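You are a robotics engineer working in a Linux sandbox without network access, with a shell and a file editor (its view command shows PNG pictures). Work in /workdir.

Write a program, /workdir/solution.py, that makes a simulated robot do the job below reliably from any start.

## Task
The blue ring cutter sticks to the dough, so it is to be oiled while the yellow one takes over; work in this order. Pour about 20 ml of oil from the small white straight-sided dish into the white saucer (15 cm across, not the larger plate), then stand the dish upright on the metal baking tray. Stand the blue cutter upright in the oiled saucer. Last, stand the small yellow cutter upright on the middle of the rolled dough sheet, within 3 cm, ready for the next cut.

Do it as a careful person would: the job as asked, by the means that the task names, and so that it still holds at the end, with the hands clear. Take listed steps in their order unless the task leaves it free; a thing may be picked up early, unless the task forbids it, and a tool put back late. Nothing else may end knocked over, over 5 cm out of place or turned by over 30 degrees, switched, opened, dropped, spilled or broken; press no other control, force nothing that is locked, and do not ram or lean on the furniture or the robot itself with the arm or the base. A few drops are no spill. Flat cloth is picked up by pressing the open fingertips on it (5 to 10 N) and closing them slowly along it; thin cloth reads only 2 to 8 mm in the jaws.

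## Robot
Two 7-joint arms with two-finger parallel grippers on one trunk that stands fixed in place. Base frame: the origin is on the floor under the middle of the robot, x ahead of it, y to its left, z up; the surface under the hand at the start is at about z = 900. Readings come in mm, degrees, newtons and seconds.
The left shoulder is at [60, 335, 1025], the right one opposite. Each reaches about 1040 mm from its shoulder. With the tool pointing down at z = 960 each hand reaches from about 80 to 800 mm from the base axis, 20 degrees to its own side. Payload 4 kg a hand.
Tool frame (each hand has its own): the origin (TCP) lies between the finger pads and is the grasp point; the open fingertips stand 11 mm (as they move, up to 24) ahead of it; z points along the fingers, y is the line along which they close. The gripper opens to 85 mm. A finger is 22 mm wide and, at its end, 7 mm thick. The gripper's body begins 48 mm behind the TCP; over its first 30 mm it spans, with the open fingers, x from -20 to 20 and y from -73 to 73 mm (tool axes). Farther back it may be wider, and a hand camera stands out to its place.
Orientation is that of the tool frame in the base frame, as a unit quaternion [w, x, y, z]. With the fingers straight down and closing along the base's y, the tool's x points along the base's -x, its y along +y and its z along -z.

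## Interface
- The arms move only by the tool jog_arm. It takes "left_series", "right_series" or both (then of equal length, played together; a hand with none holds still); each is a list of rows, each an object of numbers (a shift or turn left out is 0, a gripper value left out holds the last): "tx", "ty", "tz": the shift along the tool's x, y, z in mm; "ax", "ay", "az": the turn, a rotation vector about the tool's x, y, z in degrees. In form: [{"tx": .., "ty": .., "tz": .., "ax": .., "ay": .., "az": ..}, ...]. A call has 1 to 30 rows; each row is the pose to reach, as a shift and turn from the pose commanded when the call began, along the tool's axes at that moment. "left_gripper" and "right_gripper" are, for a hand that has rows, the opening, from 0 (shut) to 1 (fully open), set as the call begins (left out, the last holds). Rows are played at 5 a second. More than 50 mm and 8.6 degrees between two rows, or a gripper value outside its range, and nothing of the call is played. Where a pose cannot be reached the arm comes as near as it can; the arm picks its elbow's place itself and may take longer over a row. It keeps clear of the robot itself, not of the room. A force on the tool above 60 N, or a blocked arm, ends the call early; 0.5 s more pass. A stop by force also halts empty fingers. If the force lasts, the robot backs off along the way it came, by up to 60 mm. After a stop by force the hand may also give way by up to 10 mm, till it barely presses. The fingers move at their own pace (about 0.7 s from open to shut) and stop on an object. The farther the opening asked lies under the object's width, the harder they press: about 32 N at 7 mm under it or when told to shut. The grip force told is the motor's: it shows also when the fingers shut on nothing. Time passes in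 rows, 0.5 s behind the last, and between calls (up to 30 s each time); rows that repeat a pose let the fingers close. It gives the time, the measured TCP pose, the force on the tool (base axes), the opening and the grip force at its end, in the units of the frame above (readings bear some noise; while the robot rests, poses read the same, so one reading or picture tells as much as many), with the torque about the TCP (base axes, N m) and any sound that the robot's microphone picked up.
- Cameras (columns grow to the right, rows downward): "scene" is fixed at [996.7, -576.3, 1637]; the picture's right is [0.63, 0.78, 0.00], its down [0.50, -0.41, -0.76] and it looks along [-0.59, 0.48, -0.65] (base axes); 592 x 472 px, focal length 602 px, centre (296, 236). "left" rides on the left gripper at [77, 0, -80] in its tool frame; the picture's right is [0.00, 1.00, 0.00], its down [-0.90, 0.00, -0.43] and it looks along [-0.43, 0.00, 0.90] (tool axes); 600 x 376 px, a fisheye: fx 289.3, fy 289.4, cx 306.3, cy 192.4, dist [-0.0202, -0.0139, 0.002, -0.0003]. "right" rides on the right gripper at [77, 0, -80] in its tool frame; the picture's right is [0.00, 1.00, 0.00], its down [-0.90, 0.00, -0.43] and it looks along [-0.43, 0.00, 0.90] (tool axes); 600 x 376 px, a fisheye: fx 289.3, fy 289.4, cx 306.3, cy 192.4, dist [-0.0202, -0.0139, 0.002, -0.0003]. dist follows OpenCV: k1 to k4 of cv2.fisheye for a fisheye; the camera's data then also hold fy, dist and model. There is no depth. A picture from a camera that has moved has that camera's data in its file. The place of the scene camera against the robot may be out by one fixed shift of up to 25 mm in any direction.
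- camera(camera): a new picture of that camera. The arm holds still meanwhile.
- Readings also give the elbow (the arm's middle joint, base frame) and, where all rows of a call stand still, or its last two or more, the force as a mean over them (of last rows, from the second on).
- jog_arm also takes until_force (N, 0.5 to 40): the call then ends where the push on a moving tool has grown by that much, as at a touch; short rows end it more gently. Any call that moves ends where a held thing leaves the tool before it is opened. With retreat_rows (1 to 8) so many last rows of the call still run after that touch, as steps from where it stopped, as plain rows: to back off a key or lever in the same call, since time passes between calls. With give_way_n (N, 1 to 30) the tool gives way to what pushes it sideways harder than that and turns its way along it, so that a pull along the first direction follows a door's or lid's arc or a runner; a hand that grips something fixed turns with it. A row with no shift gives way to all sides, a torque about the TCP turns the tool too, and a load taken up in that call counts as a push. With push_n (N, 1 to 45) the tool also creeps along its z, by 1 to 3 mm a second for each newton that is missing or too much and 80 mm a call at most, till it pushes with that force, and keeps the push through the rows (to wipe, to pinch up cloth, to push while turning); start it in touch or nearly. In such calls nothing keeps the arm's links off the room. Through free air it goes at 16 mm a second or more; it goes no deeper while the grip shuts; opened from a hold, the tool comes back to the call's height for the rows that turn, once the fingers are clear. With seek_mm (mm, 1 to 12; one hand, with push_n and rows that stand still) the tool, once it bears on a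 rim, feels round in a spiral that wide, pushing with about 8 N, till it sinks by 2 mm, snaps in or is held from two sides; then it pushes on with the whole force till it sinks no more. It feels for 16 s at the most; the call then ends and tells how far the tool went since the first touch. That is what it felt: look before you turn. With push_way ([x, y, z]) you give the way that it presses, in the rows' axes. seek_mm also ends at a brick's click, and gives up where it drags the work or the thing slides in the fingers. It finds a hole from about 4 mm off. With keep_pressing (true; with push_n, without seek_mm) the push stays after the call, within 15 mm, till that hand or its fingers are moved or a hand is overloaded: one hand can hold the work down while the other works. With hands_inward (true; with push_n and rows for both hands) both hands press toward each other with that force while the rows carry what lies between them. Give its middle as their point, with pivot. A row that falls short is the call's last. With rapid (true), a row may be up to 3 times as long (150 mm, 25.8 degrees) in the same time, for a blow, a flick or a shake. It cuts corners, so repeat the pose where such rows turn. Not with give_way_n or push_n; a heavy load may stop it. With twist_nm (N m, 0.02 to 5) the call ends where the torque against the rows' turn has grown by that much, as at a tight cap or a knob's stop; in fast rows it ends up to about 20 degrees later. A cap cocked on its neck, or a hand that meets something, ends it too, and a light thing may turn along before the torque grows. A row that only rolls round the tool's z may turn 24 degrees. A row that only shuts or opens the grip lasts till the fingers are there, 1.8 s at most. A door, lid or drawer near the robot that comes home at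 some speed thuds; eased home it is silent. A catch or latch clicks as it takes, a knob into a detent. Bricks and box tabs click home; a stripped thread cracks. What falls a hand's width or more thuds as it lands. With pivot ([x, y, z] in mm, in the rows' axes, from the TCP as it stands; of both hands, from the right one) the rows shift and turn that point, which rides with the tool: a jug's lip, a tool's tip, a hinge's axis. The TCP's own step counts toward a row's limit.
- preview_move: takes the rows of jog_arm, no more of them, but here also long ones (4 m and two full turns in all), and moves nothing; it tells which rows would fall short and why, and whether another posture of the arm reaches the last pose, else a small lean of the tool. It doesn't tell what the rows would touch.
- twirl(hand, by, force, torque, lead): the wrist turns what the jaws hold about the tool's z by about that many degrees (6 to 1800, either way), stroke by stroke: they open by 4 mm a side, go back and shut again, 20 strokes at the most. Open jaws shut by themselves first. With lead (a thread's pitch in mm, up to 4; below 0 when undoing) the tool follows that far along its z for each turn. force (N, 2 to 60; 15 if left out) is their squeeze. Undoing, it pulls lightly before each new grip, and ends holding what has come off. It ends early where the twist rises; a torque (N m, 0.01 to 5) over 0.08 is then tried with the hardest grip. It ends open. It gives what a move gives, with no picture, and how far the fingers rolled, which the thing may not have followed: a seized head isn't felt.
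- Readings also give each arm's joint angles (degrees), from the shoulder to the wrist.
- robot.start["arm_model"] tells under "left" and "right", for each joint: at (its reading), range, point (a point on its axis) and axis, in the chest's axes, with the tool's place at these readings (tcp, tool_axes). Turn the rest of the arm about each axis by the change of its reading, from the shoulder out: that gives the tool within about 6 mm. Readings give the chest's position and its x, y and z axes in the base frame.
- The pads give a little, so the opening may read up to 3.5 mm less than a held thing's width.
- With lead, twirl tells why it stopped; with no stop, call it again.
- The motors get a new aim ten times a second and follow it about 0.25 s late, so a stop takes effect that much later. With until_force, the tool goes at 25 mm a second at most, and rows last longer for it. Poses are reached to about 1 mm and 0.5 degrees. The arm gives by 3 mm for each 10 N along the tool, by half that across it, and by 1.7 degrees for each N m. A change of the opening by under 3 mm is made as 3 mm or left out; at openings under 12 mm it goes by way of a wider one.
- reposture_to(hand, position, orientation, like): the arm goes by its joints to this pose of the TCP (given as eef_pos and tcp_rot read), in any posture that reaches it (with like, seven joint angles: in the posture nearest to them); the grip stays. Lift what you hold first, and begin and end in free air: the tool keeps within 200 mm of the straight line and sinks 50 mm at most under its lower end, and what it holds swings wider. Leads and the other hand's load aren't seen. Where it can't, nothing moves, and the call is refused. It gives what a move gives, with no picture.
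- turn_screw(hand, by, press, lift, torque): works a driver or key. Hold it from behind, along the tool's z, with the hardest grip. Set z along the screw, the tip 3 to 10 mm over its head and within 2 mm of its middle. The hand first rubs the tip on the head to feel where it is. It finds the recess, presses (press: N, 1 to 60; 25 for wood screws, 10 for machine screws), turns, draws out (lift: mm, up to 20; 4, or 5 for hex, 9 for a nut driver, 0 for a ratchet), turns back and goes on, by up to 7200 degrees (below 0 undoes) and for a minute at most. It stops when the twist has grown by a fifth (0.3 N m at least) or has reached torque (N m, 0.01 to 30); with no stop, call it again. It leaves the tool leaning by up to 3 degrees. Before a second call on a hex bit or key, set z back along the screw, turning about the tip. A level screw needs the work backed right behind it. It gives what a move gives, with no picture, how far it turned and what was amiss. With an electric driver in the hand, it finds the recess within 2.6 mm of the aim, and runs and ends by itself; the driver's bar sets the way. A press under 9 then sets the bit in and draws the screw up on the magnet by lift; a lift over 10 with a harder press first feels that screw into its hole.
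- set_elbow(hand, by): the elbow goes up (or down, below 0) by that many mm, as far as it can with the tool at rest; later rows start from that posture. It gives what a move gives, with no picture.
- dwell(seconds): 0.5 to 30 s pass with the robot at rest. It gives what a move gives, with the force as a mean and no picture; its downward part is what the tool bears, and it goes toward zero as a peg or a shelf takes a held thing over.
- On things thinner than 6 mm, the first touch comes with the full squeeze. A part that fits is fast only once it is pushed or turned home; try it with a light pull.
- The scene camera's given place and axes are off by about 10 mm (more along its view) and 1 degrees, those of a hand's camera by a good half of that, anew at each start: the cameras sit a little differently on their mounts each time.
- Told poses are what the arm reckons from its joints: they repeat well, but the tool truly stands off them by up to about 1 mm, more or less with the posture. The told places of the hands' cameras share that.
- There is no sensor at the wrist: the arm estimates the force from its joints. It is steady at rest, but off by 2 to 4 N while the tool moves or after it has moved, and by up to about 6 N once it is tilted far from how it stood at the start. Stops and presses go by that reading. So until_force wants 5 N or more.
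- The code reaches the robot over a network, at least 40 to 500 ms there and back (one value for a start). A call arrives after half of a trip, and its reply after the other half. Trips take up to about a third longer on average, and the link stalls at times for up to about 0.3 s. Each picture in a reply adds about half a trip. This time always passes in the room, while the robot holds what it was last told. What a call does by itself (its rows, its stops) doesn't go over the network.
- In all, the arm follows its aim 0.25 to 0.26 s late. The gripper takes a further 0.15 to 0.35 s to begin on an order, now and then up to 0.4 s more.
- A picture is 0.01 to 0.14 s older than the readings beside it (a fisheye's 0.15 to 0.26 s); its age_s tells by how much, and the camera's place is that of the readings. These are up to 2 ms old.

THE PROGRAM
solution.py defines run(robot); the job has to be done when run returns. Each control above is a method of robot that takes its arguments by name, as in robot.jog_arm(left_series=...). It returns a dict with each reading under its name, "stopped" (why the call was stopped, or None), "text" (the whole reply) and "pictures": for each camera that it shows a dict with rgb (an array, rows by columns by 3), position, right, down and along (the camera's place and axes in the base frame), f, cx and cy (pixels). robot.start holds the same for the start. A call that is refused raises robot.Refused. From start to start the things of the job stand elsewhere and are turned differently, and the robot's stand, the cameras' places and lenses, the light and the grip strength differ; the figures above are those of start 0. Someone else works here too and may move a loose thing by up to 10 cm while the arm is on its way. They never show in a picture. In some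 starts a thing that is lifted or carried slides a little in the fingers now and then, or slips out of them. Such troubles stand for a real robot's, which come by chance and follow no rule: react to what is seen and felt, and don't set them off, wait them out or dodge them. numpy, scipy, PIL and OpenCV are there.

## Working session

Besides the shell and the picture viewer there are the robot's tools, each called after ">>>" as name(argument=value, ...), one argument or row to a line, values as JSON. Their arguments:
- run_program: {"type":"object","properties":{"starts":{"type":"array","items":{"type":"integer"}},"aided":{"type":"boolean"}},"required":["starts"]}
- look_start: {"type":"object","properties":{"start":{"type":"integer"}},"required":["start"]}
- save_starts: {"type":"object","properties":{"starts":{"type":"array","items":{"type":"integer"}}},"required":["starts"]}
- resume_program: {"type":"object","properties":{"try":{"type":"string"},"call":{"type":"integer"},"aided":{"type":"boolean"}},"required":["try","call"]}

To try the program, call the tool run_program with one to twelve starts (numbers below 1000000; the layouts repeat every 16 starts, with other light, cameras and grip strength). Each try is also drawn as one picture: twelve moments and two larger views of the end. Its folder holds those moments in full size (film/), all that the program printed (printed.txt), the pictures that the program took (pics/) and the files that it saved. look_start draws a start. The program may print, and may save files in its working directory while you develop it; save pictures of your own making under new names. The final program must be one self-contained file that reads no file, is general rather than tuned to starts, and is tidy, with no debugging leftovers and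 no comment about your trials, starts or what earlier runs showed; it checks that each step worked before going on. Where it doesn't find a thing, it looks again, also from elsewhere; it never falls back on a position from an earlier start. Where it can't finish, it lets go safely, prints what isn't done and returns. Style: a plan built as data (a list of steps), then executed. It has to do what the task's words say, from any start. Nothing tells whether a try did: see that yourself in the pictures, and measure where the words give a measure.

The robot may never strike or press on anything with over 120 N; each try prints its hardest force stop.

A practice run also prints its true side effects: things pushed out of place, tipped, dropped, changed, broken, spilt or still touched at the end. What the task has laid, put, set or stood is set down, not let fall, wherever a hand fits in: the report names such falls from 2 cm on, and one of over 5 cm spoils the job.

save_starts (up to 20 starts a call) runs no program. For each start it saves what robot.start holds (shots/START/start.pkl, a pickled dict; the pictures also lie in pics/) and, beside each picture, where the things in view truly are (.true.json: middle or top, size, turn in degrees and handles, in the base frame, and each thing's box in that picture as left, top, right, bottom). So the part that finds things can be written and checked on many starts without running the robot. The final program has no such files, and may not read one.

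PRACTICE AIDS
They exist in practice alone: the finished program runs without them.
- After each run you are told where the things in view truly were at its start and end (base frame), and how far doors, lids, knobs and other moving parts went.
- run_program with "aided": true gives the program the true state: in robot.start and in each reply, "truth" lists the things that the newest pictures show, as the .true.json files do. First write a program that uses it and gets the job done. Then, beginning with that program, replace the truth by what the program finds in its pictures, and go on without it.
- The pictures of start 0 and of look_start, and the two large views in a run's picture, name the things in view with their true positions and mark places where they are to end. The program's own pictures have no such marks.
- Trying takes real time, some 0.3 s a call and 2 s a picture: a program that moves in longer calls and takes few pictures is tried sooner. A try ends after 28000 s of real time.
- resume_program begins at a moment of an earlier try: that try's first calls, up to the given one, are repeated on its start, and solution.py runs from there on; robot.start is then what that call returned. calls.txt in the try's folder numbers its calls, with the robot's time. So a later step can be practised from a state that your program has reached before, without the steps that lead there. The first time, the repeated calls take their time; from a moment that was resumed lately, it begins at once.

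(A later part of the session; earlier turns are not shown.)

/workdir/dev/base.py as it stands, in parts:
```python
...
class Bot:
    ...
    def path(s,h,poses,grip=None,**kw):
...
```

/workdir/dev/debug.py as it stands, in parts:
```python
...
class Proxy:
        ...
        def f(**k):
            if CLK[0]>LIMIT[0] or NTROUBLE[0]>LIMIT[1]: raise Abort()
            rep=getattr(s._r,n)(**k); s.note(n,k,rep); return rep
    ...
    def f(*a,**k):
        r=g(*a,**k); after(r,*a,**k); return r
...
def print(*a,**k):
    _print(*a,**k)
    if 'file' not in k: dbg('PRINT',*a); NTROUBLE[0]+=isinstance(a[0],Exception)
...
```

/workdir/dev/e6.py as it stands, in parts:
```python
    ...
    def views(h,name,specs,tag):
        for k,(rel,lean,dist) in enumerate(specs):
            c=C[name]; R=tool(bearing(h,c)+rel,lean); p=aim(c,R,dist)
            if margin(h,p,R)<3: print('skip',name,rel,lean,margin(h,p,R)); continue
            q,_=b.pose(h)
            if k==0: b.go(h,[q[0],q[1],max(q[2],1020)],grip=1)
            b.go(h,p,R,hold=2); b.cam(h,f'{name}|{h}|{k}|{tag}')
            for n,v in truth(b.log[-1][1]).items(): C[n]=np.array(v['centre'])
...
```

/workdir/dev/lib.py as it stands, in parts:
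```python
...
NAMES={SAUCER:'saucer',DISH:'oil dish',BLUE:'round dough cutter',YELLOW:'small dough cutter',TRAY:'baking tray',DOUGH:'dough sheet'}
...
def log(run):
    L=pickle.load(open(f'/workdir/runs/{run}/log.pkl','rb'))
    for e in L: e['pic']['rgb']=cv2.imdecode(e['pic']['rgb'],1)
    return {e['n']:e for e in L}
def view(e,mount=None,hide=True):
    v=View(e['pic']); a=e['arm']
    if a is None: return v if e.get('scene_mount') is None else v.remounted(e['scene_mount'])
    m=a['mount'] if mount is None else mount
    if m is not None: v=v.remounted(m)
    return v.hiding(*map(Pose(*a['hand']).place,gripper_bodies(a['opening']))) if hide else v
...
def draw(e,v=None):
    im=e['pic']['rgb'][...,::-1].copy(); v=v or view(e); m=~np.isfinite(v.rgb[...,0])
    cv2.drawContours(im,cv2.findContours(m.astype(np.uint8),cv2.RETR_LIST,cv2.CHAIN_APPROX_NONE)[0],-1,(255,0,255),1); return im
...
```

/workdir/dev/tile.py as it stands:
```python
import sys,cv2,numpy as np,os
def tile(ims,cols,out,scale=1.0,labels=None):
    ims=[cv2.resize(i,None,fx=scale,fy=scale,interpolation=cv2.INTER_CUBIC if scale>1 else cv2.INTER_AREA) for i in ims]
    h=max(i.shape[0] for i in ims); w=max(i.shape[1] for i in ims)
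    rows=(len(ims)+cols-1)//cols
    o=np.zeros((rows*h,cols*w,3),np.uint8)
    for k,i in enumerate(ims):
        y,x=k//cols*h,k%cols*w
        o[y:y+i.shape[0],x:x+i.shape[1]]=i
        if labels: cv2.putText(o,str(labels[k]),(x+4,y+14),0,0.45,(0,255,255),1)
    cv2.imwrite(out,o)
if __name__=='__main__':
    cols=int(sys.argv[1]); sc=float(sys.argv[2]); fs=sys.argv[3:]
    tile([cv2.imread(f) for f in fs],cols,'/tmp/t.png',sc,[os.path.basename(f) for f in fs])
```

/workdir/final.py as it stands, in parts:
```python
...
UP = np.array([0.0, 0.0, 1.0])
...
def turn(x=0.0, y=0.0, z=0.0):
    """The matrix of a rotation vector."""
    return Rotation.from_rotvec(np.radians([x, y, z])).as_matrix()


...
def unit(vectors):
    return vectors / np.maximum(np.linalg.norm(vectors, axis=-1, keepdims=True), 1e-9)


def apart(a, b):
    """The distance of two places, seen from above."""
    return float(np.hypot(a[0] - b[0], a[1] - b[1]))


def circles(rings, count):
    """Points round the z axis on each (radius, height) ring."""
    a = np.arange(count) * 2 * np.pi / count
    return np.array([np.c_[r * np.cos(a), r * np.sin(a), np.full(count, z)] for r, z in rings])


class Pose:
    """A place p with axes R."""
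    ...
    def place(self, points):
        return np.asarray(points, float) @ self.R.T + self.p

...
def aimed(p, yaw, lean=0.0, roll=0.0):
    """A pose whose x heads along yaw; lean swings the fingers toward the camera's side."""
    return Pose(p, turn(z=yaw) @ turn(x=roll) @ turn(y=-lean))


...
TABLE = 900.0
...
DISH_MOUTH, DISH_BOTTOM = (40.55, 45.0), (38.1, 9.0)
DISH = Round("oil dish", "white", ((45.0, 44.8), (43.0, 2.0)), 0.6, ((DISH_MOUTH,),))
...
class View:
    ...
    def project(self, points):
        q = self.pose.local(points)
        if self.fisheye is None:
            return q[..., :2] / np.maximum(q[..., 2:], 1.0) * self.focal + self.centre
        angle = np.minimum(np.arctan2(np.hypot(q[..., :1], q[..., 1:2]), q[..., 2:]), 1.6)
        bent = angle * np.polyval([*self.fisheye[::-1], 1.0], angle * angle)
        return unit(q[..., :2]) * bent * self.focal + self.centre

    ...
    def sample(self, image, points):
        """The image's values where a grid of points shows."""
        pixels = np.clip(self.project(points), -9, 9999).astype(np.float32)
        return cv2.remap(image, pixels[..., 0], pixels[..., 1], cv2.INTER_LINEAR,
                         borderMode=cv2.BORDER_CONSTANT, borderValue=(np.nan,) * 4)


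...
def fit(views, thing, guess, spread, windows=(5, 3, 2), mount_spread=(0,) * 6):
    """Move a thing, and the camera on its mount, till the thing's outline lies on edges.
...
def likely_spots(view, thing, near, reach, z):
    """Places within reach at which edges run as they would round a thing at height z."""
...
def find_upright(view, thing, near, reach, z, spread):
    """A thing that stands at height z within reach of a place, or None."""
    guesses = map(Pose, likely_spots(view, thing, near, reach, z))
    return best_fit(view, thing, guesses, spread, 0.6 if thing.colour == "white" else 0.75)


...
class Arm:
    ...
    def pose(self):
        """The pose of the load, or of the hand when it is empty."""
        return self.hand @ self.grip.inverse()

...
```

```bash
cd /workdir; for s in 39 43; do echo == $s; sed -n '/EXP propped/,$p' runs/018_start$s/debug.txt | grep -v 'inhand.*sup \(1.00\|0.9\)' | cut -c1-170; done
```

```text
== 39
  92.0 p15 EXP propped
  92.0 p16 find oil dish scene NONE
  92.0 p16 choose oil dish right lean -0 yaw-b 0
  95.7 p17 find oil dish hand [464.  99. 914.] sup 0.88 seen 0.87 err [1.4 0.1 0.5] tilt 9.9/15
 108.2 p18 find saucer hand [ 462. -143.  896.] sup 1.00 seen 1.00 err [ 4.5 -0.6 -4.5] tilt 0.0/0
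 126.5 p22 calib sup 1.00 [ 1.69  5.33 -4.09  0.09 -0.16  0.31] err [ 0.6  2.4 -0. ] tilt 0.0/0
 129.8 p23 find oil dish hand NONE
 142.8 p25 find oil dish hand [462. 109. 901.] sup 0.72 seen 1.00 err [ -0.8   7.2 -12.8] tilt 1.8/15
 142.8 p25 SEARCHED oil dish
 146.0 p26 find oil dish hand [463. 107. 906.] sup 0.64 seen 1.00 err [-1.5  4.5 -7.8] tilt 3.9/15
 146.0 p26 choose oil dish left lean -0 yaw-b 0
 156.1 p27 find oil dish hand NONE
 156.1 p27 PRINT the oil dish is not between the fingers
 159.5 p28 find saucer scene NONE
 159.5 p28 find oil dish scene NONE
 159.5 p28 choose oil dish left lean -0 yaw-b 0
 163.2 p29 find oil dish hand [453. 109. 900.] sup 0.68 seen 0.78 err [ -7.8   7.9 -13.3] tilt 5.9/15
 169.7 p30 find oil dish hand [458. 110. 906.] sup 0.68 seen 0.67 err [-4.5  8.9 -7.3] tilt 5.8/15
 172.8 p30 PRINT the left arm fell short of a pose
 175.2 p30 PRINT the left arm fell short of a pose
 175.2 p31 find oil dish scene NONE
 175.2 p31 choose oil dish left lean -0 yaw-b 0
 178.8 p32 find oil dish hand [465. 123. 913.] sup 0.88 seen 0.76 err [-2.4  5.4  1.3] tilt 6.2/11
 182.5 p33 find oil dish hand [468. 123. 910.] sup 0.83 seen 1.00 err [-0.6  4.  -1.6] tilt 3.5/11
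 182.5 p33 choose oil dish left lean -0 yaw-b 0
 192.3 p34 find oil dish hand [468. 118. 912.] sup 0.82 seen 0.71 err [-1.   2.6 -0.1] tilt 11.7/11
 196.1 p34 fingers 0 -> 8.4 z 957.5 q [ 28.  26.  14.  91. -12.  66.  18.]
 196.1 p35 inhand oil dish sup 0.89 seen 0.53 d [ 1.1 -2.4  4.2] [-7.  -5.5] err [-0.3  3.4  0.3] tilt 8.9/8
 200.7 p36 inhand oil dish sup 0.83 seen 0.54 d [ 0.1  3.5 -2.7] [ 4.9 -0.1] err [0.1 3.6 0.4] tilt 6.3/7
 206.0 p36 carried to [405. 270. 904.] yaw-b 0 ease 34 q [ 19.  14.  22. 101.  -7.  72.  15.]
 206.0 p37 inhand oil dish sup 0.71 seen 0.55 d [0.6 0.1 0. ] [0.1 0.1] err [-0.9  3.6 -0. ] tilt 0.3/1
 206.0 p37 find baking tray hand [415. 270. 900.] sup 0.64 seen 0.56 err [10.  0.]
 210.7 p38 inhand oil dish sup 0.70 seen 0.55 d [-0.2 -0.9 -0.2] [-0.3  0. ] err [-0.8  2.9 -0.4] tilt 0.4/0
 214.9 p39 inhand oil dish sup 0.73 seen 0.54 d [-0.   0.5 -0.1] [ 0.3 -0. ] err [-1.5  3.4  0.4] tilt 0.4/1
 219.3 p39    stop: stopped in row 10 (left hand): the force on the tool changed by as much as was asked; the commanded pose now l [[0.2, 0.8, -1.9]]
 219.3 p40 inhand oil dish sup 0.72 seen 0.55 d [-0.1  0.1  0.4] [-0.1  0.2] err [-0.6  3.1  0.3] tilt 0.1/0
 223.5 p40 fingers 27 -> 27.2 z 952.7 q [ 18.  17.  21. 106.  -9.  64.  18.]
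 230.0 p41 find baking tray hand [405. 275. 900.] sup 0.67 seen 0.81 err [0. 5.]
 230.0 p41 find oil dish hand [404. 267. 898.] sup 0.86 seen 1.00 err [-2.4  0.1 -6.3] tilt 1.5/0
 230.0 p41 PRINT the oil dish stands 8 mm from the baking tray's middle, tilted by 2 degrees
 230.0 p41 EXP lay blue cutter [ 589. -170.  900.] heading -155
 230.0 p42 choose blue cutter left lean 60 yaw-b -30
 236.6 p43 find blue cutter hand [ 653. -130.  907.] sup 1.00 seen 0.98 err [ 0.6  2.2 -0.8] tilt 0.1/0
 243.8 p44 find blue cutter hand [ 653. -131.  906.] sup 1.00 seen 0.93 err [ 0.6  1.6 -1.8] tilt 0.5/0
 247.2 p44 fingers 0 -> 60.4 z 931.1 q [ 14.  49. -14.  88. -91.  31. 128.]
 259.9 p46 carried to [ 604. -163.  932.] yaw-b -110 ease 21 q [ 68.  59.  35.  37.   6.  77. 102.]
 269.3 p48    stop: stopped in row 10 (left hand): the force on the tool changed by as much as was asked; the commanded pose now l [[-1.9, -1.1, 1.6]]
 272.4 p49 fingers 83 -> 82.8 z 941.8 q [ 65.  61.  32.  36.   3.  77. 102.]
 275.0 p49 EXP laid
 275.0 p50 choose blue cutter right lean -0 yaw-b 0
 286.9 p51 find blue cutter hand [ 600. -167.  933.] sup 0.91 seen 1.00 err [ 1.8 -1.3  0.4] tilt 96.0/98
 291.4 p52 find blue cutter hand [ 599. -166.  933.] sup 0.95 seen 1.00 err [ 1.2 -1.2  0.1] tilt 96.0/98
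 291.4 p52 choose blue cutter left lean -32 yaw-b 80
 312.7 p52 UNTWIST left [ 45.  16.   1.  72.  -0.  92. -78.]
 325.4 p52 fingers 0 -> 60.4 z 936.4 q [  74.   67.   20.   47.   49.   74. -116.]
 335.4 p54 carried to [ 458. -140.  906.] yaw-b 100 ease 37 q [ 23.  51. -24.  57. -15.  76. -86.]
 335.4 p55 find saucer hand [ 457. -140.  900.] sup 1.00 seen 0.67 err [-0.4  1.6 -0.2] tilt 0.4/0
 345.4 p57    stop: stopped in row 13 (left hand): the force on the tool changed by as much as was asked; the commanded pose now l [[-0.2, 0.9, 2.6]]
 348.6 p58 fingers 83 -> 82.8 z 930.7 q [ 23.  52. -24.  60. -15.  72. -84.]
 354.9 p59 find saucer hand [ 458. -140.  900.] sup 1.00 seen 1.00 err [0.5 2.1 0.3] tilt 1.6/0
 354.9 p59 find blue cutter hand [ 458. -141.  908.] sup 0.99 seen 1.06 err [0.6 2.4 2.3] tilt 2.7/0
 354.9 p59 PRINT the blue cutter stands 2 mm from the saucer's middle, tilted by 3 degrees
 354.9 p59 EXP lay yellow cutter [ 554. -267.  900.] heading -62
 354.9 p60 choose yellow cutter right lean 60 yaw-b 70
 366.2 p61 find yellow cutter hand [ 475. -292.  901.] sup 1.00 seen 0.96 err [ 1.5 -0.5  1.1] tilt 1.1/0
 373.6 p62 find yellow cutter hand [ 475. -290.  900.] sup 0.98 seen 0.91 err [ 1.6  0.7 -0.1] tilt 0.8/0
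 377.0 p62 fingers 0 -> 46.0 z 923.2 q [-51.  42. -24. 112. -49.  61. 142.]
 391.8 p64 carried to [ 546. -252.  925.] yaw-b -70 ease 25 q [-10.  43.  -0.  66. -27.  92. -48.]
 401.1 p66    stop: stopped in row 11 (right hand): the force on the tool changed by as much as was asked; the commanded pose now  [[0.1, 0.3, 2.1]]
 404.4 p67 fingers 70 -> 70.8 z 933.6 q [-11.  46.  -1.  70. -29.  88. -46.]
 407.0 p67 EXP laid
 410.6 p68 find dough sheet hand [ 739. -168.  900.] sup 0.95 seen 1.00 err [-1.6 -3.2]
 410.6 p69 choose yellow cutter right lean 20 yaw-b -20
 415.5 p70 find yellow cutter hand [ 548. -252.  926.] sup 0.97 seen 1.00 err [ 1.4 -2.3  0.5] tilt 96.0/98
 419.8 p71 find yellow cutter hand [ 547. -250.  929.] sup 0.94 seen 1.00 err [ 0.7 -0.6  2.7] tilt 96.0/98
 419.8 p71 choose yellow cutter right lean 60 yaw-b -70
 434.9 p71 fingers 0 -> 46.4 z 937.6 q [ -8.  44.   7.  73. -34.  87. -40.]
 445.4 p73 carried to [ 739. -168.  908.] yaw-b -20 ease 26 q [ 59.  47.  51. 109.  -9. -16. -33.]
 457.6 p77 fingers 70 -> 70.0 z 933.0 q [ 58.  50.  50. 109. -10. -18. -33.]
 463.6 p78 find dough sheet hand [ 740. -169.  900.] sup 0.90 seen 1.00 err [-1.3 -4.1]
 463.6 p78 find yellow cutter hand [ 738. -169.  910.] sup 1.00 seen 0.99 err [ 0.3 -0.6  2.3] tilt 1.9/0
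 463.6 p78 PRINT the yellow cutter stands 2 mm from the dough sheet's middle, tilted by 2 degrees
 468.9 p79 real 1221 s
== 43
 126.7 p20 EXP propped
 126.7 p21 find oil dish scene NONE
 126.7 p21 choose oil dish left lean -0 yaw-b 0
 130.8 p22 find oil dish hand [462. 109. 898.] sup 0.60 seen 0.84 err [ -6.    3.2 -14.5] tilt 2.3/20
 136.3 p22    stop: stopped in row 7 (left hand): the force on the tool changed by as much as was asked; the commanded pose now li [[0.6, -0.4, 0.7]]
 136.3 p22 PRINT the fingers met something on their way to the oil dish
 138.5 p23 find oil dish scene NONE
 138.5 p23 choose oil dish left lean -0 yaw-b 0
 142.6 p24 find oil dish hand [466.  98. 909.] sup 0.88 seen 0.85 err [-4.1 -0.8 -2.1] tilt 12.7/16
 146.5 p25 find oil dish hand [471.  92. 899.] sup 0.73 seen 1.00 err [  0.7  -2.7 -11. ] tilt 1.8/16
 146.5 p25 choose oil dish left lean -0 yaw-b 0
 157.3 p26 find oil dish hand [465.  98. 907.] sup 0.61 seen 0.67 err [-3.9  1.9 -3.2] tilt 4.9/16
 157.3 p26 PRINT the oil dish is not between the fingers
 160.8 p27 find oil dish scene NONE
 160.8 p27 choose oil dish left lean -0 yaw-b 0
 164.9 p28 find oil dish hand [465.  97. 906.] sup 0.86 seen 0.82 err [-4.8 -1.4 -4.5] tilt 11.0/16
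 168.9 p29 find oil dish hand [471.  92. 900.] sup 0.77 seen 1.00 err [  0.5  -3.1 -10.3] tilt 3.7/16
 168.9 p29 choose oil dish left lean -0 yaw-b 0
 179.6 p30 find oil dish hand [468. 101. 913.] sup 0.89 seen 0.62 err [-2.2  1.6  1.7] tilt 14.6/16
 179.6 p30 PRINT the oil dish is not between the fingers
 183.4 p31 find oil dish scene NONE
 187.7 p32 find oil dish hand [467.  98. 910.] sup 0.96 seen 1.01 err [-2.9 -1.1 -0.8] tilt 13.3/16
 187.7 p32 choose oil dish left lean -0 yaw-b -20
 200.7 p32 fingers 0 -> 6.8 z 958.5 q [29. 35. -4. 76. 10. 78. 15.]
 212.0 p34 carried to [495. 320. 904.] yaw-b 0 ease 41 q [-2. 20.  8. 93. -7. 67. 13.]
 212.0 p35 inhand oil dish sup 0.76 seen 0.54 d [-1.3  0.8 -0.7] [-0.1  0. ] err [-3.5  0.   0.5] tilt 0.2/1
 212.0 p35 find baking tray hand [525. 320. 900.] sup 0.64 seen 0.54 err [20.  0.]
 217.3 p36 inhand oil dish sup 0.76 seen 0.54 d [-0.   0.   0.2] [0.1 0. ] err [-3.7 -0.2 -0.2] tilt 0.0/1
 222.2 p37 inhand oil dish sup 0.77 seen 0.54 d [-0.2 -0.   0.1] [-0.1  0.1] err [-3.7  0.1  0.5] tilt 0.2/1
 227.3 p37    stop: stopped in row 11 (left hand): the force on the tool changed by as much as was asked; the commanded pose now l [[0.1, 2.2, -3.2]]
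 227.3 p38 inhand oil dish sup 0.72 seen 0.54 d [ 0.4 -0.1  0.2] [-0.6 -0.2] err [-3.  -0.2 -0.2] tilt 0.7/0
 231.9 p38 fingers 27 -> 27.6 z 946.1 q [-2. 23.  7. 97. -7. 60. 15.]
 238.0 p39 find baking tray hand [500. 320. 900.] sup 0.51 seen 0.90 err [-5.  0.]
 238.0 p39 find oil dish hand [496. 318. 908.] sup 0.96 seen 1.00 err [-1.7 -1.4  3.2] tilt 1.0/0
 238.0 p39 PRINT the oil dish stands 4 mm from the baking tray's middle, tilted by 1 degrees
 238.0 p39 EXP lay blue cutter [650. -99. 900.] heading -155
 238.0 p40 choose blue cutter left lean 60 yaw-b -30
 245.4 p41 find blue cutter hand [751. -82. 907.] sup 1.00 seen 0.96 err [-1.1 -0.  -0.8] tilt 0.4/0
 253.5 p42 find blue cutter hand [751. -82. 907.] sup 1.00 seen 0.93 err [-1.3 -0.2 -1.5] tilt 0.6/0
 257.3 p42 fingers 0 -> 60.0 z 931.5 q [ -1.  58. -36.  75. -55.  16. 102.]
 271.3 p44 carried to [665. -91. 932.] yaw-b -120 ease 25 q [ 55.  55.  14.  41.  24.  74. 102.]
 286.5 p47 fingers 83 -> 83.2 z 939.0 q [ 56.  57.  16.  46.  23.  69. 100.]
 289.4 p47 EXP laid
 289.4 p48 find blue cutter scene NONE
 289.4 p48 find yellow cutter scene NONE
 289.4 p48 choose blue cutter right lean 10 yaw-b 0
 302.4 p49 find blue cutter hand [651. -99. 913.] sup 0.99 seen 0.74 err [-0.8 -2.1 -2.3] tilt 21.1/100
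 306.8 p50 find blue cutter hand [663. -93. 934.] sup 0.92 seen 1.00 err [ 1.5 -0.8  1.7] tilt 96.0/100
 306.8 p50 choose blue cutter left lean -32 yaw-b 60
 330.2 p50 fingers 0 -> 60.0 z 938.8 q [ 79.  66.  49.  63.  24.  52. -97.]
 341.5 p52 carried to [ 498. -111.  906.] yaw-b 100 ease 35 q [ 28.  50.   3.  57. -39.  83. -73.]
 341.5 p53 find saucer hand [ 497. -111.  901.] sup 1.00 seen 0.66 err [-3.1 -0.8  0.7] tilt 0.5/0
 352.5 p55    stop: stopped in row 11 (left hand): the force on the tool changed by as much as was asked; the commanded pose now l [[0.0, 3.9, -0.9]]
 356.1 p56 fingers 83 -> 83.2 z 931.9 q [ 28.  52.   2.  58. -39.  82. -71.]
 362.8 p57 find saucer hand [ 497. -110.  900.] sup 1.00 seen 1.00 err [-2.9 -0.2 -0.4] tilt 2.0/0
 362.8 p57 find blue cutter hand [ 499. -112.  905.] sup 1.00 seen 1.01 err [-2.7 -0.1 -0.8] tilt 1.0/0
 362.8 p57 PRINT the blue cutter stands 2 mm from the saucer's middle, tilted by 1 degrees
 362.8 p57 EXP lay yellow cutter [736. -81. 908.] heading 77
 362.8 p58 choose yellow cutter right lean 60 yaw-b 80
 375.6 p59 find yellow cutter hand [ 444. -232.  900.] sup 1.00 seen 0.96 err [2.  1.  0.1] tilt 0.7/0
 383.9 p60 find yellow cutter hand [ 444. -232.  900.] sup 0.99 seen 0.93 err [2.1 0.9 0.4] tilt 0.3/0
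 387.6 p60 fingers 0 -> 46.0 z 924.0 q [-43.  45. -29. 106. -37.  66. 138.]
 397.8 p62 PRINT the right arm fell short of a pose
 458.0 p62 carried to [ 444. -232.  900.] yaw-b 80 ease 26 q [ -65.   83.  -96.  105. -150.  -62. -113.]
 468.7 p62 PRINT the right arm fell short of a pose
 470.1 p62 PRINT the right arm fell short of a pose
 470.1 p62 real 973 s
```

```bash
cd /workdir; cat > /tmp/v.py <<'EOF'
import sys; sys.path.insert(0,'/workdir/dev')
from lib import *
ims=[];labs=[]
for run,ns in (('018_start36',(22,25,26)),('018_start38',(17,19,23)),('018_start42',(20,21,22)),('018_start39',(17,23,33))):
    L=log(run)
    for n in ns:
        e=L[n]; ims.append(draw(e)); labs.append(f"{run[4:]} {n} {e['truth']['oil dish']['tilt']}")
tile(ims,3,'/tmp/t.png',0.8,labs)
EOF
python3 /tmp/v.py
```

```text
(no output)
```

View /tmp/t.png

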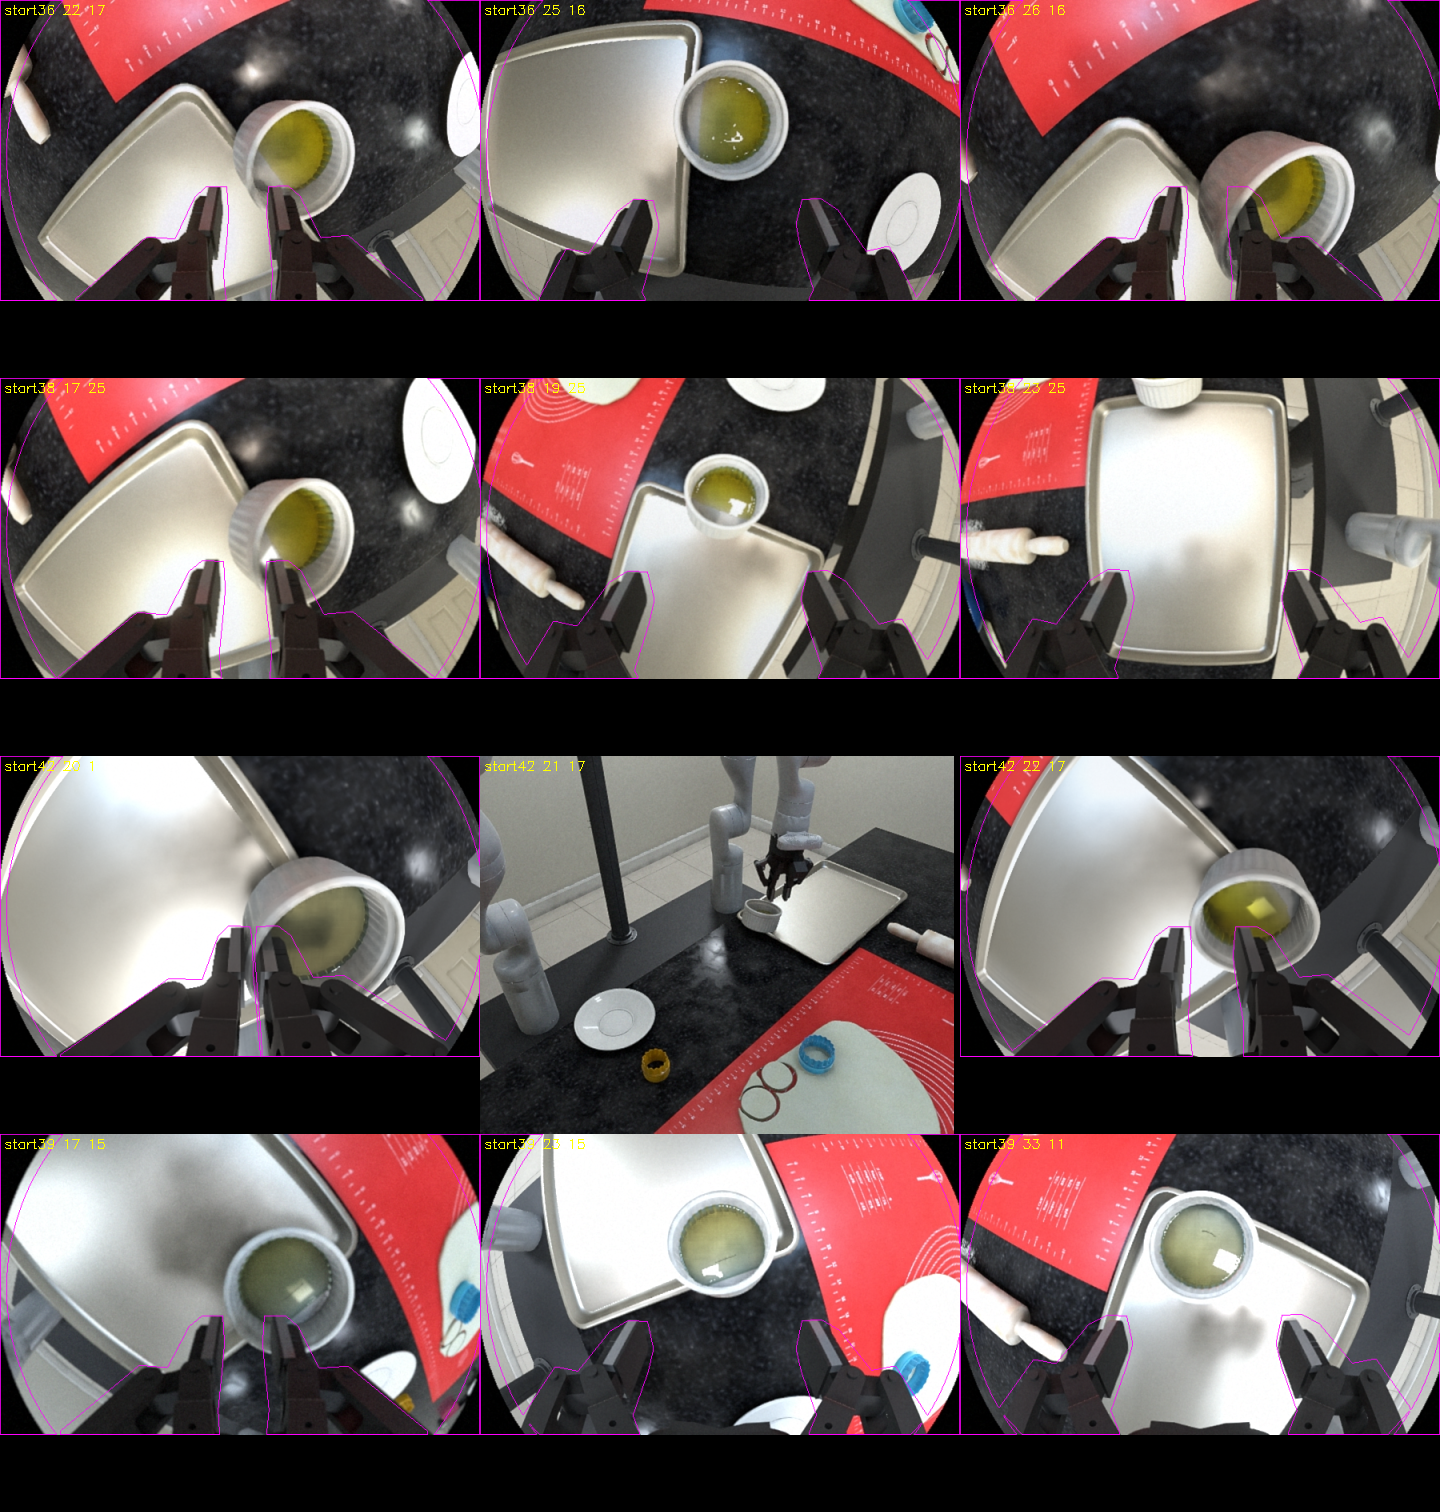

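```bash
cd /workdir; cat > /tmp/p.py <<'EOF'
import sys,time; sys.path.insert(0,'/workdir/dev')
import lib; from lib import *
def tilted(views,thing,near,reach,z,tilts=(10,22)):
    spots=likely_spots(views[0],thing,near,reach,z+10)
    guesses=[Pose(s+(10+thing.height)*UP-10*UP,aimed(s,yaw,t).R)@Pose(-thing.height*UP) for s in spots for yaw in range(0,360,60) for t in tilts]
    fits=[fit(views,thing,g,(12,12,6,10,10),(thing.radius/8,4,2.5,2)) for g in guesses]
    return max(fits,key=lambda f:f.support*(1+f.seen))
for s in range(36,44):
    run=f'018_start{s}'; k=0
    for n,e in log(run).items():
        if not e['arm'] or e['arm']['mount'] is None or e['arm']['load']: continue
        t=DISH; x=e['truth'].get(NAMES[t])
        if not x or x['tilt']<6: continue
        v=view(e); c=np.array(x['centre'],float)
        if apart(v.pose.p,c)>220 or not np.isfinite(v.sample(v.rgb,c[None,None]+[[[0,0,22]]])).any() and 0: continue
        k+=1
        if k>5: break
        def d(f): return 'NONE' if f is None else 'sup %.2f err %4.1f tilt %2.0f'%(f.support,np.linalg.norm(f.pose.place(t.middle)-c),f.pose.tilt)
        u=find_upright(v,t,c+[10,-10,0],60,TABLE,(12,12,4,2,2))
        t0=time.time(); a=tilted([v],t,c+[10,-10,0],60,TABLE,(15,))
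        print(s,n,e['stack'][-2:],'true',x['tilt'],'| up',d(u),'| tilted',d(a),'%.1fs'%(time.time()-t0),flush=True)
EOF
python3 /tmp/p.py
```

```text
36 22 ['take', 'approach'] true 17 | up sup 0.64 err 15.1 tilt  2 | tilted sup 0.86 err  2.2 tilt 16 0.8s
36 24 ['take', 'approach'] true 16 | up sup 0.65 err  8.8 tilt  9 | tilted sup 0.94 err  1.8 tilt 15 0.7s
36 25 ['inspect', 'face'] true 16 | up sup 0.73 err 12.4 tilt  1 | tilted sup 0.98 err  6.5 tilt 20 0.7s
36 26 ['stand', 'take'] true 16 | up NONE | tilted sup 0.65 err  5.5 tilt  5 0.8s
36 28 ['take', 'approach'] true 16 | up sup 0.72 err  9.9 tilt  7 | tilted sup 0.91 err  2.4 tilt 15 0.7s
37 17 ['take', 'approach'] true 17 | up NONE | tilted sup 0.98 err  1.3 tilt 18 0.7s
37 23 ['inspect', 'face'] true 17 | up sup 0.81 err 12.4 tilt  5 | tilted sup 0.54 err  3.7 tilt 27 0.7s
37 25 ['take', 'approach'] true 17 | up sup 0.65 err 11.8 tilt  8 | tilted sup 0.76 err  3.1 tilt 15 0.7s
37 26 ['inspect', 'face'] true 17 | up sup 0.75 err 13.2 tilt  4 | tilted sup 0.30 err 15.8 tilt 23 0.7s
37 28 ['take', 'approach'] true 17 | up sup 0.70 err 10.6 tilt  9 | tilted sup 0.76 err  2.4 tilt 15 0.7s
38 17 ['take', 'approach'] true 25 | up NONE | tilted sup 0.54 err 16.7 tilt  8 0.7s
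38 19 ['search', 'face'] true 25 | up NONE | tilted sup 0.48 err  3.3 tilt 20 0.7s
38 23 ['search', 'face'] true 25 | up NONE | tilted sup 0.66 err  3.8 tilt  9 0.6s
38 29 ['search', 'face'] true 25 | up NONE | tilted sup 0.73 err  7.2 tilt  9 0.6s
38 35 ['search', 'face'] true 25 | up NONE | tilted sup 0.68 err  4.4 tilt 10 0.6s
39 17 ['take', 'approach'] true 15 | up NONE | tilted sup 0.88 err  1.4 tilt 10 0.7s
39 23 ['inspect', 'face'] true 15 | up NONE | tilted sup 0.66 err  3.5 tilt 15 0.7s
39 25 ['search', 'face'] true 15 | up sup 0.72 err 15.1 tilt  2 | tilted sup 0.86 err  2.9 tilt 15 0.7s
39 26 ['inspect', 'face'] true 15 | up NONE | tilted sup 0.83 err  2.7 tilt 16 0.7s
39 27 ['stand', 'take'] true 15 | up NONE | tilted sup 0.82 err  3.5 tilt 15 0.8s
40 17 ['take', 'approach'] true 18 | up NONE | tilted sup 0.99 err  0.6 tilt 18 0.7s
40 23 ['inspect', 'face'] true 18 | up sup 0.74 err 13.5 tilt  5 | tilted sup 0.56 err  1.7 tilt 24 0.7s
40 25 ['take', 'approach'] true 18 | up sup 0.60 err 15.5 tilt  3 | tilted sup 0.69 err  2.4 tilt 18 0.8s
40 27 ['search', 'face'] true 18 | up sup 0.70 err  7.2 tilt  4 | tilted sup 0.74 err 16.4 tilt 22 0.7s
40 28 ['take', 'approach'] true 18 | up sup 0.61 err 16.1 tilt  2 | tilted sup 0.68 err  2.8 tilt 16 0.7s
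41 17 ['take', 'approach'] true 19 | up NONE | tilted sup 0.90 err  1.9 tilt 19 0.7s
41 19 ['search', 'face'] true 19 | up sup 0.84 err 14.2 tilt  4 | tilted sup 0.65 err  5.5 tilt 29 0.7s
41 20 ['take', 'approach'] true 19 | up NONE | tilted sup 0.87 err  2.1 tilt 19 0.7s
41 22 ['search', 'face'] true 19 | up sup 0.81 err 14.9 tilt  2 | tilted sup 0.52 err  5.2 tilt 19 0.7s
41 23 ['take', 'approach'] true 19 | up NONE | tilted sup 0.85 err  1.9 tilt 19 0.7s
42 22 ['take', 'approach'] true 17 | up NONE | tilted sup 0.87 err  2.4 tilt 17 0.7s
42 23 ['inspect', 'face'] true 17 | up sup 0.70 err 11.4 tilt  2 | tilted sup 0.91 err  1.9 tilt 17 0.7s
42 24 ['stand', 'take'] true 17 | up NONE | tilted sup 0.87 err  2.7 tilt 17 0.7s
42 26 ['inspect', 'face'] true 17 | up sup 0.71 err 11.2 tilt  3 | tilted sup 0.92 err  1.9 tilt 17 0.7s
42 27 ['stand', 'take'] true 17 | up NONE | tilted sup 0.86 err  2.5 tilt 17 0.8s
43 22 ['take', 'approach'] true 20 | up sup 0.60 err 16.3 tilt  2 | tilted sup 0.90 err  3.2 tilt 19 0.7s
43 24 ['take', 'approach'] true 16 | up sup 0.75 err  8.4 tilt 10 | tilted sup 0.98 err  3.2 tilt 14 0.7s
43 25 ['inspect', 'face'] true 16 | up sup 0.75 err 11.7 tilt  2 | tilted sup 0.41 err 13.8 tilt 24 0.7s
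43 26 ['stand', 'take'] true 16 | up sup 0.61 err  5.6 tilt  5 | tilted sup 0.66 err  3.9 tilt 10 0.7s
43 28 ['take', 'approach'] true 16 | up sup 0.84 err  7.7 tilt 10 | tilted sup 0.92 err  2.8 tilt 15 0.7s
```

```bash
cd /workdir; cat > /tmp/p.py <<'EOF'
import sys,time; sys.path.insert(0,'/workdir/dev')
import lib; from lib import *
def tilted(views,thing,near,reach,z,tilts=(15,)):
    spots=likely_spots(views[0],thing,near,reach,z+10)
    guesses=[Pose(s+thing.height*UP,aimed(s,yaw,t).R)@Pose(-thing.height*UP) for s in spots for yaw in range(0,360,60) for t in tilts]
    fits=[fit(views,thing,g,(12,12,6,10,10),(8,5,4,2.5,2)) for g in guesses]
    return max(fits,key=lambda f:f.support*(1+f.seen))
for s,sets in ((36,[(25,24),(29,28)]),(37,[(23,25),(23,25,17),(26,28)]),(38,[(19,17),(19,17,23),(19,23)]),(39,[(23,17),(26,25),(26,25,17)]),(40,[(23,25),(23,25,17),(27,28)]),(41,[(19,20),(22,23),(19,20,17)]),(42,[(23,22)]),(43,[(25,24),(29,28)])):
    L=log(f'018_start{s}')
    for ns in sets:
        t=DISH; x=L[ns[0]]['truth'][NAMES[t]]; c=np.array(x['centre'],float); vs=[view(L[n]) for n in ns]
        def d(f): return 'NONE' if f is None else 'sup %.2f err %4.1f tilt %2.0f'%(f.support,np.linalg.norm(f.pose.place(t.middle)-c),f.pose.tilt)
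        ang=max(np.degrees(np.arccos(np.clip(unit(a.pose.p-c)@unit(b.pose.p-c),-1,1))) for a in vs for b in vs)
        t0=time.time(); a=tilted(vs,t,c+[10,-10,0],60,TABLE)
        print(s,ns,'angle %.0f'%ang,'true',x['tilt'],'| tilted',d(a),'%.1fs'%(time.time()-t0),flush=True)
EOF
python3 /tmp/p.py
```

```text
36 (25, 24) angle 33 true 16 | tilted sup 0.94 err  2.0 tilt 16 1.6s
36 (29, 28) angle 33 true 16 | tilted sup 0.95 err  2.1 tilt 15 1.6s
37 (23, 25) angle 27 true 17 | tilted sup 0.48 err  3.6 tilt 21 1.7s
37 (23, 25, 17) angle 35 true 17 | tilted sup 0.46 err  3.3 tilt 15 2.5s
37 (26, 28) angle 34 true 17 | tilted sup 0.36 err 13.7 tilt  2 1.7s
38 (19, 17) angle 33 true 25 | tilted sup 0.44 err  9.0 tilt 24 1.8s
38 (19, 17, 23) angle 51 true 25 | tilted sup 0.42 err 10.0 tilt 24 2.4s
38 (19, 23) angle 32 true 25 | tilted sup 0.57 err  7.3 tilt 28 1.6s
39 (23, 17) angle 34 true 15 | tilted sup 0.52 err  4.7 tilt 17 1.8s
39 (26, 25) angle 10 true 15 | tilted sup 0.86 err  2.7 tilt 16 1.6s
39 (26, 25, 17) angle 34 true 15 | tilted sup 0.68 err  2.6 tilt 16 2.4s
40 (23, 25) angle 28 true 18 | tilted sup 0.49 err  3.9 tilt 15 1.7s
40 (23, 25, 17) angle 35 true 18 | tilted sup 0.45 err  3.8 tilt 15 2.4s
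40 (27, 28) angle 34 true 18 | tilted sup 0.62 err  4.2 tilt 24 1.7s
41 (19, 20) angle 33 true 19 | tilted sup 0.42 err 11.5 tilt 27 1.6s
41 (22, 23) angle 32 true 19 | tilted sup 0.54 err 11.3 tilt 27 1.6s
41 (19, 20, 17) angle 33 true 19 | tilted sup 0.44 err  7.7 tilt 30 2.4s
42 (23, 22) angle 29 true 17 | tilted sup 0.89 err  2.3 tilt 17 1.7s
43 (25, 24) angle 32 true 16 | tilted sup 0.40 err 13.3 tilt  5 1.7s
43 (29, 28) angle 32 true 16 | tilted sup 0.41 err 15.7 tilt 19 1.8s
```

```bash
cd /workdir; cat > /tmp/v.py <<'EOF'
import sys; sys.path.insert(0,'/workdir/dev')
from lib import *
ims=[];labs=[]
for run,ns in (('018_start37',(23,25)),('018_start38',(19,17)),('018_start41',(19,20)),('018_start43',(25,24))):
    L=log(run)
    for n in ns:
        e=L[n]; v=view(e); x=e['truth']['oil dish']; c=np.array(x['centre'],float)
        true=Pose(c,aimed(c,90,x['tilt']).R)@Pose(-DISH.middle)
        q=v.project(c+10*UP).round().astype(int); h=95
        im=cv2.copyMakeBorder(e['pic']['rgb'][...,::-1],h,h,h,h,0)[q[1]:q[1]+2*h,q[0]:q[0]+2*h]; im=cv2.resize(im,None,fx=2,fy=2,interpolation=cv2.INTER_CUBIC)
        f=fit([v],DISH,true,(5,5,4,5,5),(4,2.5,2))
        for p in v.project(true.place(circles([*DISH.outline,DISH_MOUTH],40))).reshape(-1,2): cv2.circle(im,tuple(((p-q+h+.25)*2).round().astype(int).tolist()),1,(0,0,255),-1)
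        for p in likely_spots(v,DISH,c,60,TABLE+10): cv2.circle(im,tuple(((v.project(p+45*UP)-q+h+.25)*2).round().astype(int).tolist()),2,(255,0,0),-1)
        ims.append(im); labs.append(f"{run[4:]} {n} sup {f.support:.2f} t{f.pose.tilt:.0f}")
tile(ims,4,'/tmp/t.png',1,labs)
EOF
python3 /tmp/v.py
```

```text
(no output)
```

View /tmp/t.png

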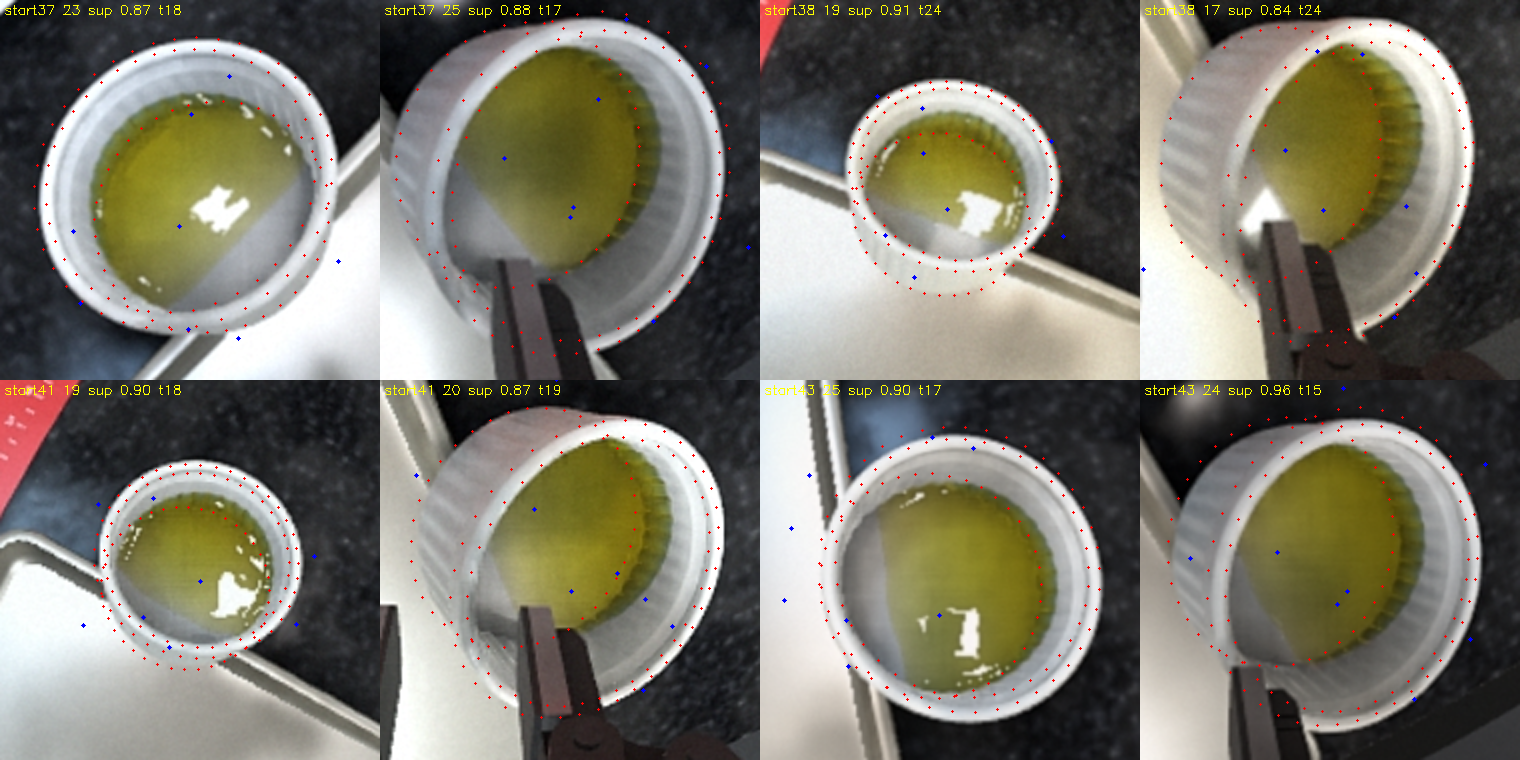

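```bash
cd /workdir; cat > /tmp/p.py <<'EOF'
import sys,time; sys.path.insert(0,'/workdir/dev')
import lib; from lib import *
def tilted(view,thing,near,reach,z):
    spots=likely_spots(view,thing,near,reach,z+10)
    def fit_from(g): return fit([view],thing,g,(12,12,6,10,10),(thing.radius/8,4,2.5,2))
    def merit(f): return f.support*(1+f.seen)
    fits=[fit_from(Pose(s+thing.middle,aimed(s,yaw,16).R)@Pose(-thing.middle)) for s in spots for yaw in range(0,360,60)]
    for _ in range(2):
        fits=sorted(fits,key=merit)[-3:]
        fits+=[fit_from(Pose(f.pose.place(thing.middle)+d,turn(*t,0)@f.pose.R)@Pose(-thing.middle)) for f in fits for d,t in zip(RNG.normal(0,4,(14,3)),RNG.normal(0,6,(14,2)))]
    return max(fits,key=merit)
RNG=np.random.default_rng(0)
for s in range(36,44):
    run=f'018_start{s}'; k=0
    for n,e in log(run).items():
        if not e['arm'] or e['arm']['mount'] is None or e['arm']['load']: continue
        t=DISH; x=e['truth'].get(NAMES[t])
        if not x or x['tilt']<6: continue
        v=view(e); c=np.array(x['centre'],float)
        if apart(v.pose.p,c)>150: continue
        k+=1
        if k>5: break
        def d(f): return 'NONE' if f is None else 'sup %.2f err %4.1f tilt %2.0f'%(f.support,np.linalg.norm(f.pose.place(t.middle)-c),f.pose.tilt)
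        u=find_upright(v,t,c+[10,-10,0],130,TABLE,(12,12,4,2,2))
        t0=time.time(); a=tilted(v,t,c+[10,-10,0],130,TABLE)
        print(s,n,e['stack'][-2:],'true',x['tilt'],'| up',d(u),'| tilted',d(a),'%.1fs'%(time.time()-t0),flush=True)
EOF
python3 /tmp/p.py
```

```text
36 22 ['take', 'approach'] true 17 | up sup 0.64 err 15.1 tilt  2 | tilted sup 0.91 err  2.1 tilt 17 2.2s
36 24 ['take', 'approach'] true 16 | up sup 0.65 err  8.8 tilt  9 | tilted sup 0.93 err  1.7 tilt 16 2.2s
36 25 ['inspect', 'face'] true 16 | up sup 0.73 err 12.4 tilt  1 | tilted sup 0.99 err  6.5 tilt 20 2.3s
36 26 ['stand', 'take'] true 16 | up NONE | tilted sup 0.88 err  2.3 tilt 15 2.3s
36 28 ['take', 'approach'] true 16 | up sup 0.72 err  9.9 tilt  7 | tilted sup 0.92 err  2.1 tilt 16 2.3s
37 17 ['take', 'approach'] true 17 | up NONE | tilted sup 0.99 err  1.3 tilt 18 2.2s
37 23 ['inspect', 'face'] true 17 | up sup 0.81 err 12.4 tilt  5 | tilted sup 0.89 err  2.3 tilt 18 2.2s
37 25 ['take', 'approach'] true 17 | up sup 0.65 err 11.8 tilt  8 | tilted sup 0.89 err  2.7 tilt 17 2.2s
37 26 ['inspect', 'face'] true 17 | up sup 0.75 err 13.2 tilt  4 | tilted sup 0.53 err 88.5 tilt 55 2.1s
37 28 ['take', 'approach'] true 17 | up sup 0.70 err 10.6 tilt  9 | tilted sup 0.90 err  2.2 tilt 17 2.1s
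38 17 ['take', 'approach'] true 25 | up NONE | tilted sup 0.84 err  1.6 tilt 24 2.2s
38 19 ['search', 'face'] true 25 | up NONE | tilted sup 0.35 err 81.2 tilt  2 2.1s
39 17 ['take', 'approach'] true 15 | up NONE | tilted sup 0.91 err  2.0 tilt 16 2.0s
39 23 ['inspect', 'face'] true 15 | up NONE | tilted sup 0.84 err 15.1 tilt 15 2.2s
39 25 ['search', 'face'] true 15 | up sup 0.72 err 15.1 tilt  2 | tilted sup 0.86 err  2.8 tilt 15 2.1s
39 26 ['inspect', 'face'] true 15 | up NONE | tilted sup 0.83 err  3.4 tilt 22 2.3s
39 27 ['stand', 'take'] true 15 | up NONE | tilted sup 0.83 err  3.6 tilt 15 2.3s
40 17 ['take', 'approach'] true 18 | up NONE | tilted sup 0.99 err  0.6 tilt 18 2.2s
40 23 ['inspect', 'face'] true 18 | up sup 0.74 err 13.5 tilt  5 | tilted sup 0.86 err  2.5 tilt 20 2.2s
40 25 ['take', 'approach'] true 18 | up sup 0.60 err 15.5 tilt  3 | tilted sup 0.89 err  2.0 tilt 19 2.3s
40 27 ['search', 'face'] true 18 | up sup 0.70 err  7.2 tilt  4 | tilted sup 0.88 err 11.0 tilt 26 2.1s
40 28 ['take', 'approach'] true 18 | up sup 0.61 err 16.1 tilt  2 | tilted sup 0.89 err  2.0 tilt 19 2.1s
41 17 ['take', 'approach'] true 19 | up NONE | tilted sup 0.91 err  1.9 tilt 19 2.1s
41 19 ['search', 'face'] true 19 | up sup 0.84 err 14.2 tilt  4 | tilted sup 0.91 err  2.5 tilt 18 2.1s
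41 20 ['take', 'approach'] true 19 | up NONE | tilted sup 0.88 err  2.0 tilt 19 2.3s
41 22 ['search', 'face'] true 19 | up sup 0.81 err 14.9 tilt  2 | tilted sup 0.96 err  2.2 tilt 17 2.2s
41 23 ['take', 'approach'] true 19 | up NONE | tilted sup 0.87 err  1.9 tilt 19 2.3s
42 22 ['take', 'approach'] true 17 | up NONE | tilted sup 0.89 err  2.5 tilt 17 2.1s
42 23 ['inspect', 'face'] true 17 | up sup 0.70 err 11.4 tilt  2 | tilted sup 0.92 err  1.9 tilt 17 2.2s
42 24 ['stand', 'take'] true 17 | up NONE | tilted sup 0.87 err  2.7 tilt 17 2.1s
42 26 ['inspect', 'face'] true 17 | up sup 0.71 err 11.2 tilt  3 | tilted sup 0.92 err  1.9 tilt 17 2.3s
42 27 ['stand', 'take'] true 17 | up NONE | tilted sup 0.86 err  2.5 tilt 16 2.3s
43 22 ['take', 'approach'] true 20 | up sup 0.60 err 16.3 tilt  2 | tilted sup 0.90 err  3.2 tilt 19 2.3s
43 24 ['take', 'approach'] true 16 | up sup 0.75 err  8.4 tilt 10 | tilted sup 0.98 err  3.2 tilt 14 2.2s
43 25 ['inspect', 'face'] true 16 | up sup 0.75 err 11.7 tilt  2 | tilted sup 0.91 err  3.5 tilt 17 2.2s
43 26 ['stand', 'take'] true 16 | up sup 0.61 err  5.6 tilt  5 | tilted sup 0.89 err  3.1 tilt 15 2.2s
43 28 ['take', 'approach'] true 16 | up sup 0.84 err  7.7 tilt 10 | tilted sup 0.93 err  3.4 tilt 15 2.2s
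```

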